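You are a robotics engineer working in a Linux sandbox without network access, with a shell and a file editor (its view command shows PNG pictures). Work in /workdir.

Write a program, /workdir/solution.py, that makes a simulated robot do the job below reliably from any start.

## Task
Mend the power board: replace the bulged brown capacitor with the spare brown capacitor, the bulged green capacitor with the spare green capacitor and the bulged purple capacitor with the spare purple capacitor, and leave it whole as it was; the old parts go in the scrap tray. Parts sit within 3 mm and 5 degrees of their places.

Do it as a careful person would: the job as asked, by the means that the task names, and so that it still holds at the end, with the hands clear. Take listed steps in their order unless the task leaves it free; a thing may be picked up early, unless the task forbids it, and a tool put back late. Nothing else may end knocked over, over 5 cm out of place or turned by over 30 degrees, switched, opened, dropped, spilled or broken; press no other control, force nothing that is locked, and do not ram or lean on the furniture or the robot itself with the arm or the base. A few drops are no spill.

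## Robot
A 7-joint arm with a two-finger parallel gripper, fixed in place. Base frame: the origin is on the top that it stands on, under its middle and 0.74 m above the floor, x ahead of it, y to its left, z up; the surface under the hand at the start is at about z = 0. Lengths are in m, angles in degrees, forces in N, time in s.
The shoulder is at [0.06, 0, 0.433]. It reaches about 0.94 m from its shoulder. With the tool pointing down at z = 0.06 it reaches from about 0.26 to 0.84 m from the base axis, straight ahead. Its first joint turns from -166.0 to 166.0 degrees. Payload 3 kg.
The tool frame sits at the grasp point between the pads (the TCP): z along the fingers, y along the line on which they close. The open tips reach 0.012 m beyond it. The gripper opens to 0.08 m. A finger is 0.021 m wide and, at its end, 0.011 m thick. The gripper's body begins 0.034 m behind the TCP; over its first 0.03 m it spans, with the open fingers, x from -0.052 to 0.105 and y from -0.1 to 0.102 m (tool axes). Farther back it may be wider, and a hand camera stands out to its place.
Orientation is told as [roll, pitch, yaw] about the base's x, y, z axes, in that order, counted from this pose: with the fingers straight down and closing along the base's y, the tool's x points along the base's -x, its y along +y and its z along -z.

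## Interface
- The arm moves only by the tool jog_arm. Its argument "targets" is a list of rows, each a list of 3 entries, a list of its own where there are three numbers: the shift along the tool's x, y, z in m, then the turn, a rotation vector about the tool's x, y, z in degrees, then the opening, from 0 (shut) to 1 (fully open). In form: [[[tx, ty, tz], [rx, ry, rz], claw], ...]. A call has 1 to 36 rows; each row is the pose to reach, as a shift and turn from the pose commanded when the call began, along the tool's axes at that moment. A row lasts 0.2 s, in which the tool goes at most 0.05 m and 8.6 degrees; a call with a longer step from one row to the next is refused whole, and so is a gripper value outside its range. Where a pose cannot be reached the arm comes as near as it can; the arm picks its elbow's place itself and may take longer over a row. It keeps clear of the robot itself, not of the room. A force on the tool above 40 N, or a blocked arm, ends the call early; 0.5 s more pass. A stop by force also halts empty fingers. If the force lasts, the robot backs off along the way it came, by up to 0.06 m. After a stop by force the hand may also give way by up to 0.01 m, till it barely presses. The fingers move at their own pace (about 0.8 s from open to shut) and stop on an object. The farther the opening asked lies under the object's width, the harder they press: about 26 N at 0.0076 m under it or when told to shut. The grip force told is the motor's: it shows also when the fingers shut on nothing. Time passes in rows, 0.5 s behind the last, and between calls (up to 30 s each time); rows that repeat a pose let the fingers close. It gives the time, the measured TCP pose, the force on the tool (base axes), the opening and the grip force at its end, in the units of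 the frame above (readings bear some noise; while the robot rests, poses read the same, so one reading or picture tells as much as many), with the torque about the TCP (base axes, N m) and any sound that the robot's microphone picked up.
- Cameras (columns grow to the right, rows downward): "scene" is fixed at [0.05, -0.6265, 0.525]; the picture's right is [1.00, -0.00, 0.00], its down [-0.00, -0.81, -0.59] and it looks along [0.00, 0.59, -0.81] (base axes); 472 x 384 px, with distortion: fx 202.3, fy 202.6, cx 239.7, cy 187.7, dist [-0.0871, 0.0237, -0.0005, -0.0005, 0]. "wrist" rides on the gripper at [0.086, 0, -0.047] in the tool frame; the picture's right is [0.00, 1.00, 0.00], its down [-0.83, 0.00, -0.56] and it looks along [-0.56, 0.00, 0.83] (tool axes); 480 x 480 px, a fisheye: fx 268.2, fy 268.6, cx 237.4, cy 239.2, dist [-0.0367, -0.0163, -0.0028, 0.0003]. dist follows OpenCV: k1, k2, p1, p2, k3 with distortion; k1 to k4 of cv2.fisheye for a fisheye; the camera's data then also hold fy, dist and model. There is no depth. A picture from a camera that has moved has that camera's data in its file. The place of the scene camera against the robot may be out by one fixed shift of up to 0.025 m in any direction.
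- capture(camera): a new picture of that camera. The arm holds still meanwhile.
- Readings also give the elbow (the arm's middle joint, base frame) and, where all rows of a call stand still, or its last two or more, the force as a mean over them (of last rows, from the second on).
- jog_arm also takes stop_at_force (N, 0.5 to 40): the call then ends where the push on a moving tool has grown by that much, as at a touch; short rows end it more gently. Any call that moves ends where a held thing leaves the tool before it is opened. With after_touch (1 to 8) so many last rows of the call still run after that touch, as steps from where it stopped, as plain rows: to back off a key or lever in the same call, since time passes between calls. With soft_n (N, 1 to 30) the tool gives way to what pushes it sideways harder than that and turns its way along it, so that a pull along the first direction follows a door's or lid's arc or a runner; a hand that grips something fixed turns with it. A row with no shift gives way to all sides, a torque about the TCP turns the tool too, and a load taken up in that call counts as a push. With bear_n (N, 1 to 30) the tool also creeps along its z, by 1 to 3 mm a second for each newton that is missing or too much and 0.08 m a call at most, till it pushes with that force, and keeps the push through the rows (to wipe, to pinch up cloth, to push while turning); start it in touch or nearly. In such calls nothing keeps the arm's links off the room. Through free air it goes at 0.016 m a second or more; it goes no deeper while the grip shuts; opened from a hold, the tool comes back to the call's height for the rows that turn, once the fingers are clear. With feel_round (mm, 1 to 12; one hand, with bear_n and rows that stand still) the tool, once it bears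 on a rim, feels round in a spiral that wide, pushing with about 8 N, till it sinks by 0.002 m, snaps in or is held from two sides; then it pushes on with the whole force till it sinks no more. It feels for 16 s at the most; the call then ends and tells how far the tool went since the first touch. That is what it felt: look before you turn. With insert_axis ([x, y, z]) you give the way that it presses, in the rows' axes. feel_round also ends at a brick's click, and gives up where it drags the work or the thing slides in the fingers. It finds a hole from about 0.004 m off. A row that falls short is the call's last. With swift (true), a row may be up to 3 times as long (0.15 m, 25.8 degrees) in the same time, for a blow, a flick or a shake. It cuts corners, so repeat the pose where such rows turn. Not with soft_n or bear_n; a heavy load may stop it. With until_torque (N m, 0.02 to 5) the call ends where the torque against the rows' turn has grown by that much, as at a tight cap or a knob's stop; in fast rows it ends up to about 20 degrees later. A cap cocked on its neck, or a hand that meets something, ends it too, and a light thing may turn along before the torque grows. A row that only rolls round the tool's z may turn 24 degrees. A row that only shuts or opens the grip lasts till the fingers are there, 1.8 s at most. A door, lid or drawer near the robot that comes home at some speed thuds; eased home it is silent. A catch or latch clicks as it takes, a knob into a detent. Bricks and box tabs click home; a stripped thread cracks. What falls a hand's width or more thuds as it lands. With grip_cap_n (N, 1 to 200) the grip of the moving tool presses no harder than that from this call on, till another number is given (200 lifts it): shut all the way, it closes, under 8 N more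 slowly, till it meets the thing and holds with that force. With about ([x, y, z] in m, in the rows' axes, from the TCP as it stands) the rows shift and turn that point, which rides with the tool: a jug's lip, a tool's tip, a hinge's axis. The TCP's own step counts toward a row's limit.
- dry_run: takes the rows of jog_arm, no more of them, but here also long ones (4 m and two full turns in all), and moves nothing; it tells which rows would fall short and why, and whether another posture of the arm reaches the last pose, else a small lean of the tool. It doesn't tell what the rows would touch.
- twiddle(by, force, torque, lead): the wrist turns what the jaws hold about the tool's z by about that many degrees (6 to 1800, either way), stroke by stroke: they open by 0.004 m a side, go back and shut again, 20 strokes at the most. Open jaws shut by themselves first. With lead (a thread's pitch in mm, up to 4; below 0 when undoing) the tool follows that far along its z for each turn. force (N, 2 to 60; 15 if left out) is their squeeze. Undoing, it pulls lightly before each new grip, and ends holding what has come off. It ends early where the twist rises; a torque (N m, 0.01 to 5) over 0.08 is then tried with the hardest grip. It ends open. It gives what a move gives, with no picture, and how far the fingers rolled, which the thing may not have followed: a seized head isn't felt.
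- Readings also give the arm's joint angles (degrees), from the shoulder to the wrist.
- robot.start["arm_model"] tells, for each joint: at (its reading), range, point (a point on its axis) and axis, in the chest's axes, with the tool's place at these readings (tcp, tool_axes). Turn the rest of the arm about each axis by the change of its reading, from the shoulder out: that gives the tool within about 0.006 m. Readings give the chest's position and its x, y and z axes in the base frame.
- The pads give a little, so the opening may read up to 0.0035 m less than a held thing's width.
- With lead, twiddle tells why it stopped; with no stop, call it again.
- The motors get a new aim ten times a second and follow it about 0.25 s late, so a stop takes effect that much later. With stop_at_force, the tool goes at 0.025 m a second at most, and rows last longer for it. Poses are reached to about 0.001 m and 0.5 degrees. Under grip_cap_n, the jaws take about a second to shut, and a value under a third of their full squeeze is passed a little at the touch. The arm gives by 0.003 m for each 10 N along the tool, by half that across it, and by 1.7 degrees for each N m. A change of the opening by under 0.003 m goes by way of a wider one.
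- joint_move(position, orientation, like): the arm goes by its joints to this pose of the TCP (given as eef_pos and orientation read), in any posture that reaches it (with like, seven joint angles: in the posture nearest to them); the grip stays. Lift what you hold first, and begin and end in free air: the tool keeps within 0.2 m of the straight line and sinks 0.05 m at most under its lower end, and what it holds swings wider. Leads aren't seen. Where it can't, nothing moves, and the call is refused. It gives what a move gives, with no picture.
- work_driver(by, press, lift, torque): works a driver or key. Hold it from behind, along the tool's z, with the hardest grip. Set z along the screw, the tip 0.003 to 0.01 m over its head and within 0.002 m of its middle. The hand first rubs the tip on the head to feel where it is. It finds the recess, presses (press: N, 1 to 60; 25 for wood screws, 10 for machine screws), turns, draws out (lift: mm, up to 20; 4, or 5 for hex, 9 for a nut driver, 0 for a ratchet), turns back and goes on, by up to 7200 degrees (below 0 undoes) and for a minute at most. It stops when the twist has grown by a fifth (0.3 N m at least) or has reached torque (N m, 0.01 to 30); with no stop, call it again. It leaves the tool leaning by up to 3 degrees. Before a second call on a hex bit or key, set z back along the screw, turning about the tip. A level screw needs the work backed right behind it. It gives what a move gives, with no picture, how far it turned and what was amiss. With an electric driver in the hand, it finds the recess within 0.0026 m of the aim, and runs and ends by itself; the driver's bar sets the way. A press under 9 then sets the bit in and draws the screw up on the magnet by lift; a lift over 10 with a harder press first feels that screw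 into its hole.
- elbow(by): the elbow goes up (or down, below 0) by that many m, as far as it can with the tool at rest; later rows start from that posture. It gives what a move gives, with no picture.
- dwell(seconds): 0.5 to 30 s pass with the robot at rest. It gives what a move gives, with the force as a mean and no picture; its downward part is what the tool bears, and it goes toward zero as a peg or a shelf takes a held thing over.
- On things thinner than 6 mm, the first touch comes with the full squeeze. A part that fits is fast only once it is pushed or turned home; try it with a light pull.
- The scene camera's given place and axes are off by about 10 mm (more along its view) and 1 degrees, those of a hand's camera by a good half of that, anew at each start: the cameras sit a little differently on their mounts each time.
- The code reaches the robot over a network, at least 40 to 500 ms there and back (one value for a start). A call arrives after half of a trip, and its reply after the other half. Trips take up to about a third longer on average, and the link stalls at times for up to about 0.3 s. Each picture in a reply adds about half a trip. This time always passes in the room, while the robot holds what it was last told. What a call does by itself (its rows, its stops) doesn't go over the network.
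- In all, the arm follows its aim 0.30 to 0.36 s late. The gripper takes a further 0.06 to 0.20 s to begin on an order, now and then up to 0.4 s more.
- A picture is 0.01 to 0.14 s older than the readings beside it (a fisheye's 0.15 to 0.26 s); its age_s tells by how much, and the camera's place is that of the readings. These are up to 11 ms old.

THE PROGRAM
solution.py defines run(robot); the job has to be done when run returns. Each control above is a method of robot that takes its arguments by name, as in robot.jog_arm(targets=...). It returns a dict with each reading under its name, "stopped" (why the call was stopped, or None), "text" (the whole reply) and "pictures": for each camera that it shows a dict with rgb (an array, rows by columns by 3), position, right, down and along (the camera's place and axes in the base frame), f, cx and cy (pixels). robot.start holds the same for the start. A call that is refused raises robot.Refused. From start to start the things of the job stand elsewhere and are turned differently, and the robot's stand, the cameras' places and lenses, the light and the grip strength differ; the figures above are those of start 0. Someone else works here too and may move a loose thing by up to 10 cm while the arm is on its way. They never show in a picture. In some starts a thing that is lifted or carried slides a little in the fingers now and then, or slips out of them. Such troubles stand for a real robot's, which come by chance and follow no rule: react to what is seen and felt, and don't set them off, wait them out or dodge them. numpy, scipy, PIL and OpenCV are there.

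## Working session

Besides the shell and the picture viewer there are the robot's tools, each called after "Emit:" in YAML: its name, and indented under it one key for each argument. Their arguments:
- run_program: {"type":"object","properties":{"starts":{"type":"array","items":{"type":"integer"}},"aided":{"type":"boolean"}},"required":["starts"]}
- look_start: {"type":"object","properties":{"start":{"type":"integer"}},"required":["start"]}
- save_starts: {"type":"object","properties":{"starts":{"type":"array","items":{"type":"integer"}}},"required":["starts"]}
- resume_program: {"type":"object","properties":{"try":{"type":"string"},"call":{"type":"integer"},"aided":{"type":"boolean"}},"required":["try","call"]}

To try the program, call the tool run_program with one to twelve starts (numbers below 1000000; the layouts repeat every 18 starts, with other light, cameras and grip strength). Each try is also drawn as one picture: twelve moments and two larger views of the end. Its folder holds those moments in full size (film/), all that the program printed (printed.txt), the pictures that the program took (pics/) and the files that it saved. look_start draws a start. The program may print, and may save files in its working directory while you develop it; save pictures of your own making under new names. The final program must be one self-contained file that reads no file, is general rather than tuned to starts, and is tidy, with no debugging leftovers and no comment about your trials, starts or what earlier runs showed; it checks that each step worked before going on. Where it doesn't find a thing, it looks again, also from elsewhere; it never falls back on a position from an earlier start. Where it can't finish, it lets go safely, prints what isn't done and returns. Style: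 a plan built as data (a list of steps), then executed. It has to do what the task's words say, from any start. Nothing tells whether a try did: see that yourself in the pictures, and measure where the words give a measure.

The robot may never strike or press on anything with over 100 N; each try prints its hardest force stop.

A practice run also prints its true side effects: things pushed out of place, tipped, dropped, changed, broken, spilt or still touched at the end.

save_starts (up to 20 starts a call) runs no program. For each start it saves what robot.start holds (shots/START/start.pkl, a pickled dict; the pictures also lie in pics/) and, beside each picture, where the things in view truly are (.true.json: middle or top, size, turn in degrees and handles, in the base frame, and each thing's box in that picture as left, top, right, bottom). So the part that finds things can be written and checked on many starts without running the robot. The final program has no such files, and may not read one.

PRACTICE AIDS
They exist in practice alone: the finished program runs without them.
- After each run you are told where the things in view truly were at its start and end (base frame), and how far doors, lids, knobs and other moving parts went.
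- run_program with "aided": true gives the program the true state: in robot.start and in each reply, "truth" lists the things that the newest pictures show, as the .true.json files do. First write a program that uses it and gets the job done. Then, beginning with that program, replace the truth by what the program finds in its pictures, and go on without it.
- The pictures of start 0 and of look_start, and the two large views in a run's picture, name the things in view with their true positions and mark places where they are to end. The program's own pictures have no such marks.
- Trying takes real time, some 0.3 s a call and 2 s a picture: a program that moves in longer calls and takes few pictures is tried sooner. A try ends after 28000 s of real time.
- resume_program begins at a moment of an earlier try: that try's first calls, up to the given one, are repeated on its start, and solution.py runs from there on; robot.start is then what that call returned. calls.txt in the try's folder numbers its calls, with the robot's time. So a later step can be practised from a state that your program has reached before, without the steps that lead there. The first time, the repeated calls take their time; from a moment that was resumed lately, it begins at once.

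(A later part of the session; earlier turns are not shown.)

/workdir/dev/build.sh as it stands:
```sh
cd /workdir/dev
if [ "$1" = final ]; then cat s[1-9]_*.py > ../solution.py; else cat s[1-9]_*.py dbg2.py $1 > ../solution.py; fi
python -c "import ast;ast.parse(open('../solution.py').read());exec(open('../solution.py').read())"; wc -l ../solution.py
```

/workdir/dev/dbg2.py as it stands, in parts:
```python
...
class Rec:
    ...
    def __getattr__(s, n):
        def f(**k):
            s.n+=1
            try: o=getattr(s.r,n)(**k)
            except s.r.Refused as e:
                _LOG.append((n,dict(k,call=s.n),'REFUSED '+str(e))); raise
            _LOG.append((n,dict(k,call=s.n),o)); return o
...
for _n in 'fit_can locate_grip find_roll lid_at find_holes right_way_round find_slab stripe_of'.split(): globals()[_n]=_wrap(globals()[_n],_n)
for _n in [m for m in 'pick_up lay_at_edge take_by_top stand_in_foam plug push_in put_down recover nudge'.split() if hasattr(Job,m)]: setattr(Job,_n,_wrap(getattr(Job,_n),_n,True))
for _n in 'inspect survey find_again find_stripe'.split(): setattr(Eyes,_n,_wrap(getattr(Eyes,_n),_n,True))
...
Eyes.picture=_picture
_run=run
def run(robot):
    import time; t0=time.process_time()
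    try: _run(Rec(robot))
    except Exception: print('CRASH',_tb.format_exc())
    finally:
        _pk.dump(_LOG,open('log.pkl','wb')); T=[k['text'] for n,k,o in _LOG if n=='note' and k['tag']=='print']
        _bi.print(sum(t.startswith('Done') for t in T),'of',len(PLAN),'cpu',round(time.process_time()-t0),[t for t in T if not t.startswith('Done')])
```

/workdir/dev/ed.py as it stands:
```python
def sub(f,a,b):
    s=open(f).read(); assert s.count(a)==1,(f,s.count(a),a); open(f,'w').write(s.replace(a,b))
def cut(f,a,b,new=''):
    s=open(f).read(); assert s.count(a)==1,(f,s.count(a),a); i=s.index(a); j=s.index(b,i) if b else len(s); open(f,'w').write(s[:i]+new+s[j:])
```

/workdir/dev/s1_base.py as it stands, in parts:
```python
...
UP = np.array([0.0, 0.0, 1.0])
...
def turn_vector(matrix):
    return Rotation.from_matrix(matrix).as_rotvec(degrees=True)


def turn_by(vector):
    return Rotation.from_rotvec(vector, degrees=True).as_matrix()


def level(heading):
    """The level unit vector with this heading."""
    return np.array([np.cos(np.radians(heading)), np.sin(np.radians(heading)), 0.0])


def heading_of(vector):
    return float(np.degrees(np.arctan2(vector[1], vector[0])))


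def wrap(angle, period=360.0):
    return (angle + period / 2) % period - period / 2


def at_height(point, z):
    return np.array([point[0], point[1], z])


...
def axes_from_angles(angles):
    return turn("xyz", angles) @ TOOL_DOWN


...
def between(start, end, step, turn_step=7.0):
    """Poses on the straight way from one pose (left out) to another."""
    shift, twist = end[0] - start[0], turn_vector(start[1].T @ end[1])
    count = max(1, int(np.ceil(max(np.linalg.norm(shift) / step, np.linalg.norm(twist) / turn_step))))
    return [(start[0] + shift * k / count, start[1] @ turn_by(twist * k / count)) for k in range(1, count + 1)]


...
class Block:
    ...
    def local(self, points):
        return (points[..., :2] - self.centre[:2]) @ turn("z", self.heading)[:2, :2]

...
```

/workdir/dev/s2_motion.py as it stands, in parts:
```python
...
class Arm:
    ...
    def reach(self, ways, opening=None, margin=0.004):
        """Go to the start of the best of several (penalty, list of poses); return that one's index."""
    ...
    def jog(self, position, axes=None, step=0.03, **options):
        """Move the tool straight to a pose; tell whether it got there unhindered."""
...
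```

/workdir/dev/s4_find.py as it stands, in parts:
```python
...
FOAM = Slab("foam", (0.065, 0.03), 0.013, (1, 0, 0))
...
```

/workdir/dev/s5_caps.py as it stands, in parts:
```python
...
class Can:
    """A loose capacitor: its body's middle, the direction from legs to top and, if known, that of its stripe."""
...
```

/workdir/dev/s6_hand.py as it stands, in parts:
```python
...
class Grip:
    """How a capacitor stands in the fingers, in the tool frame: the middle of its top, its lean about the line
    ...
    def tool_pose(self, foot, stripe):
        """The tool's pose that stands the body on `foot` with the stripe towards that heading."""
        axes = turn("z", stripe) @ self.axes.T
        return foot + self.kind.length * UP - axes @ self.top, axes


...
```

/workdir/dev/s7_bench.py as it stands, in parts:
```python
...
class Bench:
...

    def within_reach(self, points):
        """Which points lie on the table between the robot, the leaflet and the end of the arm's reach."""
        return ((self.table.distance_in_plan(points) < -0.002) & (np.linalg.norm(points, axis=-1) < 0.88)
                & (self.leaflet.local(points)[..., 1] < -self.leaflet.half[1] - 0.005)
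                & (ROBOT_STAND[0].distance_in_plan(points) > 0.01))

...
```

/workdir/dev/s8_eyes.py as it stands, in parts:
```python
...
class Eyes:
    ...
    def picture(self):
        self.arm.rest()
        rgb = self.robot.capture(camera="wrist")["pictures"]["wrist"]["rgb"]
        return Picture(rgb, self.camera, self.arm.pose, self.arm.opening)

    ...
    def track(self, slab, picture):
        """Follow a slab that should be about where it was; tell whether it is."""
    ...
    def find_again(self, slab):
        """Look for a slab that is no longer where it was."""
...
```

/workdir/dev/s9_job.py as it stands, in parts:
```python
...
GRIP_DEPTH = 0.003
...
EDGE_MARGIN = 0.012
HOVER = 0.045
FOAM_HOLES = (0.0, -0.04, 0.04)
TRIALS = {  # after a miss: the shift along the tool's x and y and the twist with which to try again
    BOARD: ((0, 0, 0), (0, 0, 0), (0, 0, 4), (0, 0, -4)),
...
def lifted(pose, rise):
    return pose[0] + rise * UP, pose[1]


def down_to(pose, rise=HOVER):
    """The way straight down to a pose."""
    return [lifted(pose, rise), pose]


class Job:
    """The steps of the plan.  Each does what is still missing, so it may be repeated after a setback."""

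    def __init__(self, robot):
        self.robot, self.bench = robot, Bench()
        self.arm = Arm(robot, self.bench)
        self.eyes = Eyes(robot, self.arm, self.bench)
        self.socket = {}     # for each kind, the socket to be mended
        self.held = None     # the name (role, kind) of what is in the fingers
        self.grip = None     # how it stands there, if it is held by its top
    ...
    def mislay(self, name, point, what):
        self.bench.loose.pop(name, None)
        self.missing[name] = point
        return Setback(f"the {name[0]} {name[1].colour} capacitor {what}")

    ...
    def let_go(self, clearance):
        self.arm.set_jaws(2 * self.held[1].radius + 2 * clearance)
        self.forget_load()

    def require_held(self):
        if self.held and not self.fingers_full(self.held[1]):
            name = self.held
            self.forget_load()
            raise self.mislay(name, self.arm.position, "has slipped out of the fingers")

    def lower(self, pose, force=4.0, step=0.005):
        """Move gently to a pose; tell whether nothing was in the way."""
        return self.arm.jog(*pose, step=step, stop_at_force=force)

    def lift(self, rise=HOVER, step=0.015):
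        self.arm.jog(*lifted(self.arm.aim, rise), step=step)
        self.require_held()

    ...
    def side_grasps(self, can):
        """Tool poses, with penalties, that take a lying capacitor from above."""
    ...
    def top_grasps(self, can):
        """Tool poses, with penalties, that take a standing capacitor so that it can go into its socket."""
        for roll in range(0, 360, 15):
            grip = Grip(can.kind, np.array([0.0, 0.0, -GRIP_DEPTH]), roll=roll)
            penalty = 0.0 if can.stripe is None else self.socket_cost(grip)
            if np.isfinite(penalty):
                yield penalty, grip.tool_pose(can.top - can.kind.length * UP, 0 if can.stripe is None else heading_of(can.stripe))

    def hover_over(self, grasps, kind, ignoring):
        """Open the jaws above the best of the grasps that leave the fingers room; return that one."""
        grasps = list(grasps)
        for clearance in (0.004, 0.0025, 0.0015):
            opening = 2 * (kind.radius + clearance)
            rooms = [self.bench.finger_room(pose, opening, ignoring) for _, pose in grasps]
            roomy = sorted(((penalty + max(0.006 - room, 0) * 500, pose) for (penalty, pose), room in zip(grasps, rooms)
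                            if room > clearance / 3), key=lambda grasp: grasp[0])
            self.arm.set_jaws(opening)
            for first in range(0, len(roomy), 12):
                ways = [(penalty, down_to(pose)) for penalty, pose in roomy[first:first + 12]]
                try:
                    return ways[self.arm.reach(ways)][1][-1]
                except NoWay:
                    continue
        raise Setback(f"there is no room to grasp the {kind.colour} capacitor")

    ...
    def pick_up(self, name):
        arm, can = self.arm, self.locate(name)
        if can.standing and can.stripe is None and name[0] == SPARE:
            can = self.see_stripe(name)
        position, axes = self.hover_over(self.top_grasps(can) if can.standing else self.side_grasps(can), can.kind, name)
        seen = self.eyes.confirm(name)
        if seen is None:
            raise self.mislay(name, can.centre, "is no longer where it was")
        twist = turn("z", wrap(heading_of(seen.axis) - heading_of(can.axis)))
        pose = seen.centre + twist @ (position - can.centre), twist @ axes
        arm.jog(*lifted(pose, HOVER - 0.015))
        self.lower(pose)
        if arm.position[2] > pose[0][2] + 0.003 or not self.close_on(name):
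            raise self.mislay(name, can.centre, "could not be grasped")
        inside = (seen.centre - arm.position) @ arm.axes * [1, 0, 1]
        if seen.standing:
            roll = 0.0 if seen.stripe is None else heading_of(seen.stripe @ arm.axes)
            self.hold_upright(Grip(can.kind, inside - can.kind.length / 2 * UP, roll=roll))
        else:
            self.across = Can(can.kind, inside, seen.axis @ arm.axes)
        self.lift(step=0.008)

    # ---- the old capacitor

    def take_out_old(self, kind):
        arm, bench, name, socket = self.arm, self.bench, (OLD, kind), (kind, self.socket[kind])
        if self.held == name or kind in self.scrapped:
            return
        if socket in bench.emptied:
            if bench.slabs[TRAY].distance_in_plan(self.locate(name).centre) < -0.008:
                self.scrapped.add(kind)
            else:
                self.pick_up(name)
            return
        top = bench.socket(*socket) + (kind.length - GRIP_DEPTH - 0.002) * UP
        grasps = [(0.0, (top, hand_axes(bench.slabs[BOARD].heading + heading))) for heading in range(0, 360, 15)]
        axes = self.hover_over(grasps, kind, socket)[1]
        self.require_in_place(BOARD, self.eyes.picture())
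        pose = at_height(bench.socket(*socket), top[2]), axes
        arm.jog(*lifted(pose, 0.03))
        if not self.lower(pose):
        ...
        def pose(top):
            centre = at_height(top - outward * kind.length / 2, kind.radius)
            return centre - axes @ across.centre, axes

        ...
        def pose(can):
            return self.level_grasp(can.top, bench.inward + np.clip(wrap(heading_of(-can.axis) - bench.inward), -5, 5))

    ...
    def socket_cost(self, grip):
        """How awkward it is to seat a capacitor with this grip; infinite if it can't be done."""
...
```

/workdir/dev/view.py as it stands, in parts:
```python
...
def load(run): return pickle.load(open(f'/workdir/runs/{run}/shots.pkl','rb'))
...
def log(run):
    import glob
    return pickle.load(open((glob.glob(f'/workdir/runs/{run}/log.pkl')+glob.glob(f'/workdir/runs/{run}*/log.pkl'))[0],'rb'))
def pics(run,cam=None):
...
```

View /workdir/v/a.png

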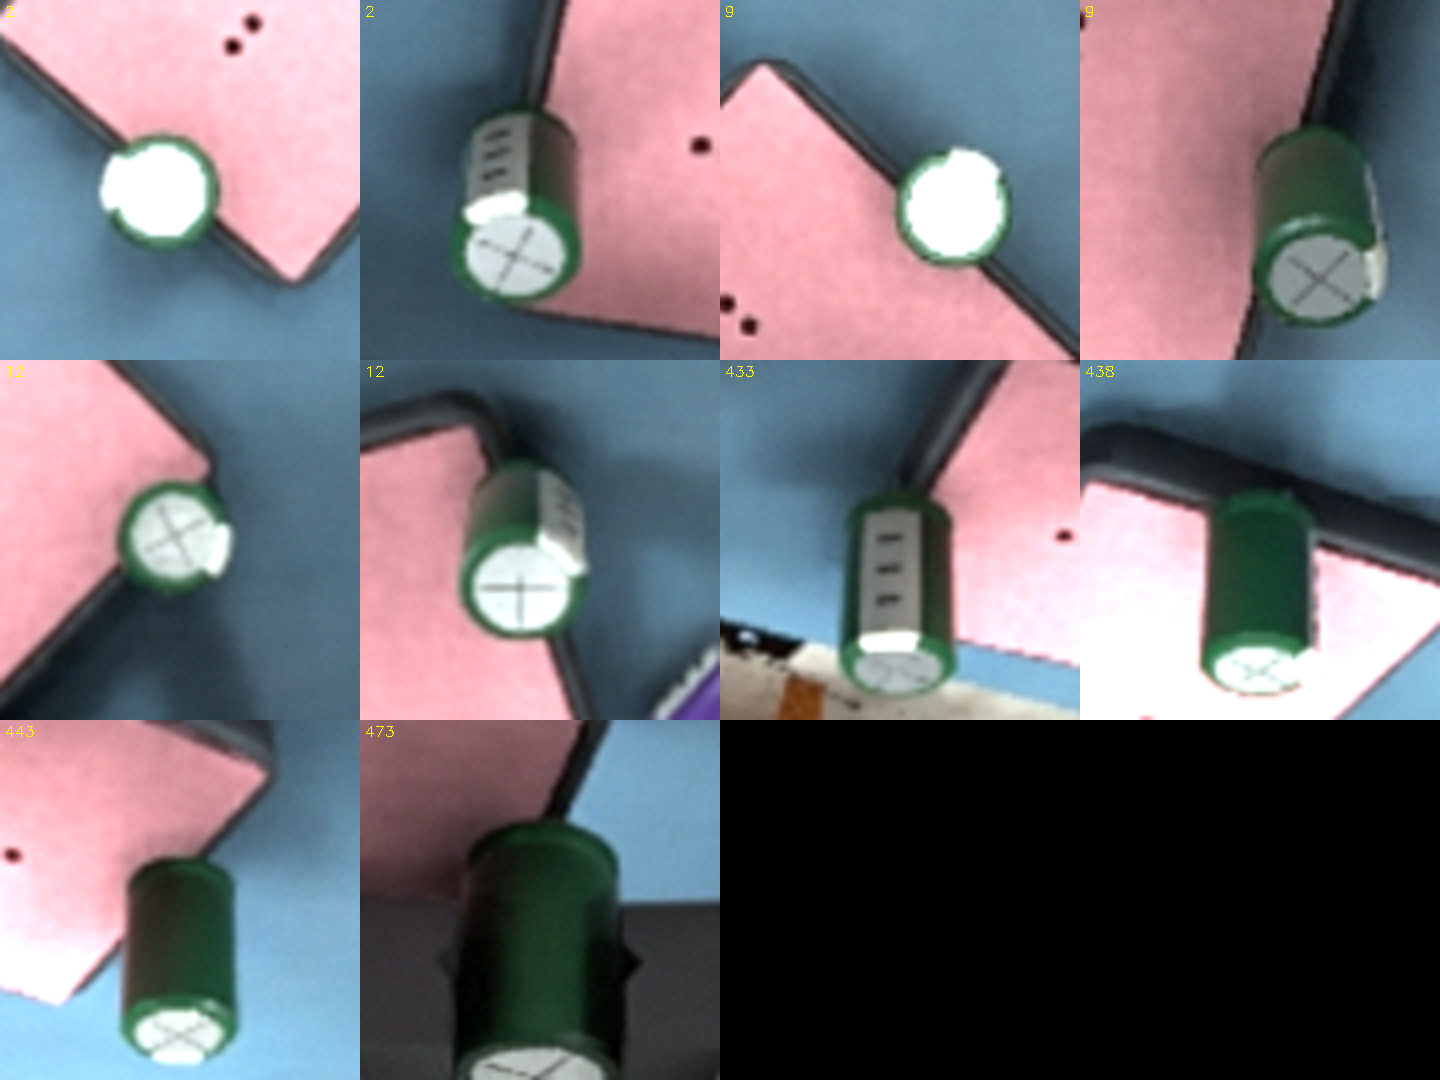

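```bash
cd /workdir/dev && cat x1.py; grep -n "^36[0-5]\b" ../runs/025_start2/calls.txt | cut -c1-200; head -c 400 model.py; cat > x2.py <<'EOF'

def run(robot):
    import builtins
    P=builtins.print
    st=robot.start; pose=(np.array(st['eef_pos']),axes_from_angles(st['orientation'])); aim=[pose]
    def go(poses,**k):
        o,f=aim[0]
        r=robot.jog_arm(targets=[[(f.T@(p-o)).tolist(),turn_vector(f.T@a).tolist(),0.0] for p,a in poses],**k); aim[0]=poses[-1]; return r
    def see(tag):
        T={t['name']:t for t in robot.capture(camera='wrist')['truth']}
        P(tag,[(T[n]['centre'],T[n]['yaw'],T[n]['tilt']) for n in ('spare green capacitor','spares tray') if n in T])
    foot=pose[0]-0.025*UP
    def at(rise,tx=0,ty=0,tz=0):
        R=turn_by([tx,ty,tz]); return foot+rise*UP+R@(pose[0]-foot),R@pose[1]
    see('start')
    for z in (0.002,0.004,0.008): go([at(z)]); see(f'up {z}')
    go([at(0.002)]); see('down')
    for tz in (8,16,24): go([at(0.002,tz=tz)]); see(f'tw {tz}')
    for z in (0.004,0.008,0.012): go([at(z,tz=24)]); see(f'up {z}')
EOF
sh build.sh x2.py
```

```text
def run(robot):
    import builtins
    p,A=np.array(robot.start['eef_pos']),axes_from_angles(robot.start['orientation'])
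    def rows(poses): return [[(A.T@(q-p)).tolist(),turn_vector(A.T@B).tolist(),0.0] for q,B in poses]
    for yaw in (30,45,60,70,78,90,105,120):
        B=axes_from_angles([0,0,yaw])
        r=robot.dry_run(targets=rows([(np.array([0.263,-0.034,z]),B) for z in (0.15,0.105,0.06)]))
        builtins.print(yaw,r['text'][:600])
    for like in (None,[-30,22,4,159,-143,1,39]):
        try:
            k=dict(like=like) if like else {}
            r=robot.joint_move(position=[0.263,-0.034,0.105],orientation=[0,0,78],**k); builtins.print(r['joint angles'])
        except robot.Refused as e: builtins.print(e)
360:360 493.9 s joint_move
361:361 495.7 s joint_move
362:362 495.8 s dry_run
363:363 496.8 s dwell
364:364 496.9 s capture
365:365 499.9 s jog_arm
MODEL= {'at': [13.34, 4.73, 0.29, 138.23, -0.04, 37.04, 13.69], 'range': [[-164.0, 164.0], [-99.0, 99.0], [-164.0, 164.0], [6.0, 174.0], [-164.0, 164.0], [-33.0, 179.0], [-209.0, 119.0]], 'point': [[0.06, 0.0, 0.0], [0.06, 0.0, 0.0], [0.0854, 0.006, 0.315], [0.1653, 0.0254, 0.3081], [0.454, 0.0956, 0.0513], [0.454, 0.0956, 0.0513], [0.5395, 0.1163, -0.0557]], 'axis': [[0.0, 0.0, 1.0], [-0.2308, 0.1860 ../solution.py
```

Emit:
resume_program:
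  try: "025_start2"
  call: 363
  aided: true

```text
start 2: the program ran to its end; ended at 501 s after 21 calls; force stops 0; side effects: rc new green is still touched; picture: runs/026_start2/film.png
truly, at the start (base frame, m): dead power board middle [0.304, -0.003, 0.031], turned -19.0 degrees; spare brown capacitor middle [0.698, -0.089, 0.009], turned 180.0 degrees; spare green capacitor middle [0.484, -0.149, 0.023], turned -55.0 degrees; spare purple capacitor middle [0.632, -0.053, 0.006], turned -173.0 degrees; bulged brown capacitor middle [0.264, -0.028, 0.045], turned -19.0 degrees; bulged green capacitor middle [0.349, -0.016, 0.041], turned -19.0 degrees; bulged purple capacitor middle [0.368, -0.063, 0.039], turned -19.0 degrees; scrap top [0.57, 0.069, 0.004], turned -24.0 degrees; repair leaflet middle [0.472, 0.301, 0.133], turned -5.0 degrees; scrap tray middle [0.57, 0.069, 0.014], turned -24.0 degrees; dust blower middle [0.735, 0.213, 0.059], turned 180.0 degrees; dusting brush middle [0.73, 0.283, 0.065], turned 180.0 degrees; spares tray middle [0.552, -0.136, 0.007], turned 6.0 degrees; swab tube middle [0.805, 0.213, 0.047], turned 0.0 degrees; orange plug middle [0.216, 0.228, 0.009], turned 0.0 degrees
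truly, at the end (base frame, m): dead power board middle [0.304, -0.003, 0.031], turned -19.0 degrees; spare brown capacitor middle [0.264, -0.028, 0.043], turned -19.0 degrees; spare green capacitor middle [0.347, -0.016, 0.096], turned 5.0 degrees; bulged brown capacitor middle [0.596, 0.047, 0.013], turned -150.0 degrees; bulged green capacitor middle [0.537, 0.078, 0.012], turned -91.0 degrees; bulged purple capacitor middle [0.368, -0.063, 0.039], turned -19.0 degrees; scrap top [0.57, 0.069, 0.004], turned -24.0 degrees; spares tray middle [0.372, 0.046, 0.065], turned 64.0 degrees; scrap tray middle [0.57, 0.069, 0.014], turned -24.0 degrees; orange plug middle [0.216, 0.228, 0.009], turned 0.0 degrees; red plug middle [0.181, 0.228, 0.009], turned 0.0 degrees; purple plug middle [0.146, 0.228, 0.009], turned 0.0 degrees; repair leaflet middle [0.509, 0.299, 0.133], turned -6.0 degrees; pink plug middle [0.111, 0.228, 0.009], turned 0.0 degrees; white plug middle [0.076, 0.228, 0.009], turned 0.0 degrees; orange lead middle [0.216, 0.341, 0.006]
start [([0.348, -0.017, 0.084], -19.0, 1), ([0.396, 0.034, 0.066], 42.0, 3)]
up 0.002 [([0.348, -0.015, 0.087], -19.0, 1), ([0.396, 0.034, 0.067], 42.0, 5)]
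up 0.004 [([0.348, -0.015, 0.088], -19.0, 1), ([0.396, 0.034, 0.068], 42.0, 7)]
up 0.008 [([0.349, -0.016, 0.092], -19.0, 1), ([0.397, 0.033, 0.071], 42.0, 10)]
down [([0.348, -0.016, 0.086], -19.0, 1), ([0.396, 0.034, 0.067], 42.0, 5)]
tw 8 [([0.347, -0.016, 0.087], -11.0, 1), ([0.387, 0.04, 0.066], 50.0, 4)]
tw 16 [([0.347, -0.016, 0.087], -3.0, 1), ([0.379, 0.044, 0.065], 58.0, 4)]
tw 24 [([0.348, -0.016, 0.086], 5.0, 0), ([0.371, 0.049, 0.065], 66.0, 4)]
up 0.004 [([0.348, -0.016, 0.089], 5.0, 0), ([0.372, 0.048, 0.064], 66.0, 6)]
up 0.008 [([0.347, -0.016, 0.093], 5.0, 0), ([0.372, 0.047, 0.065], 65.0, 10)]
up 0.012 [([0.347, -0.016, 0.096], 5.0, 1), ([0.371, 0.046, 0.065], 64.0, 12)]
```

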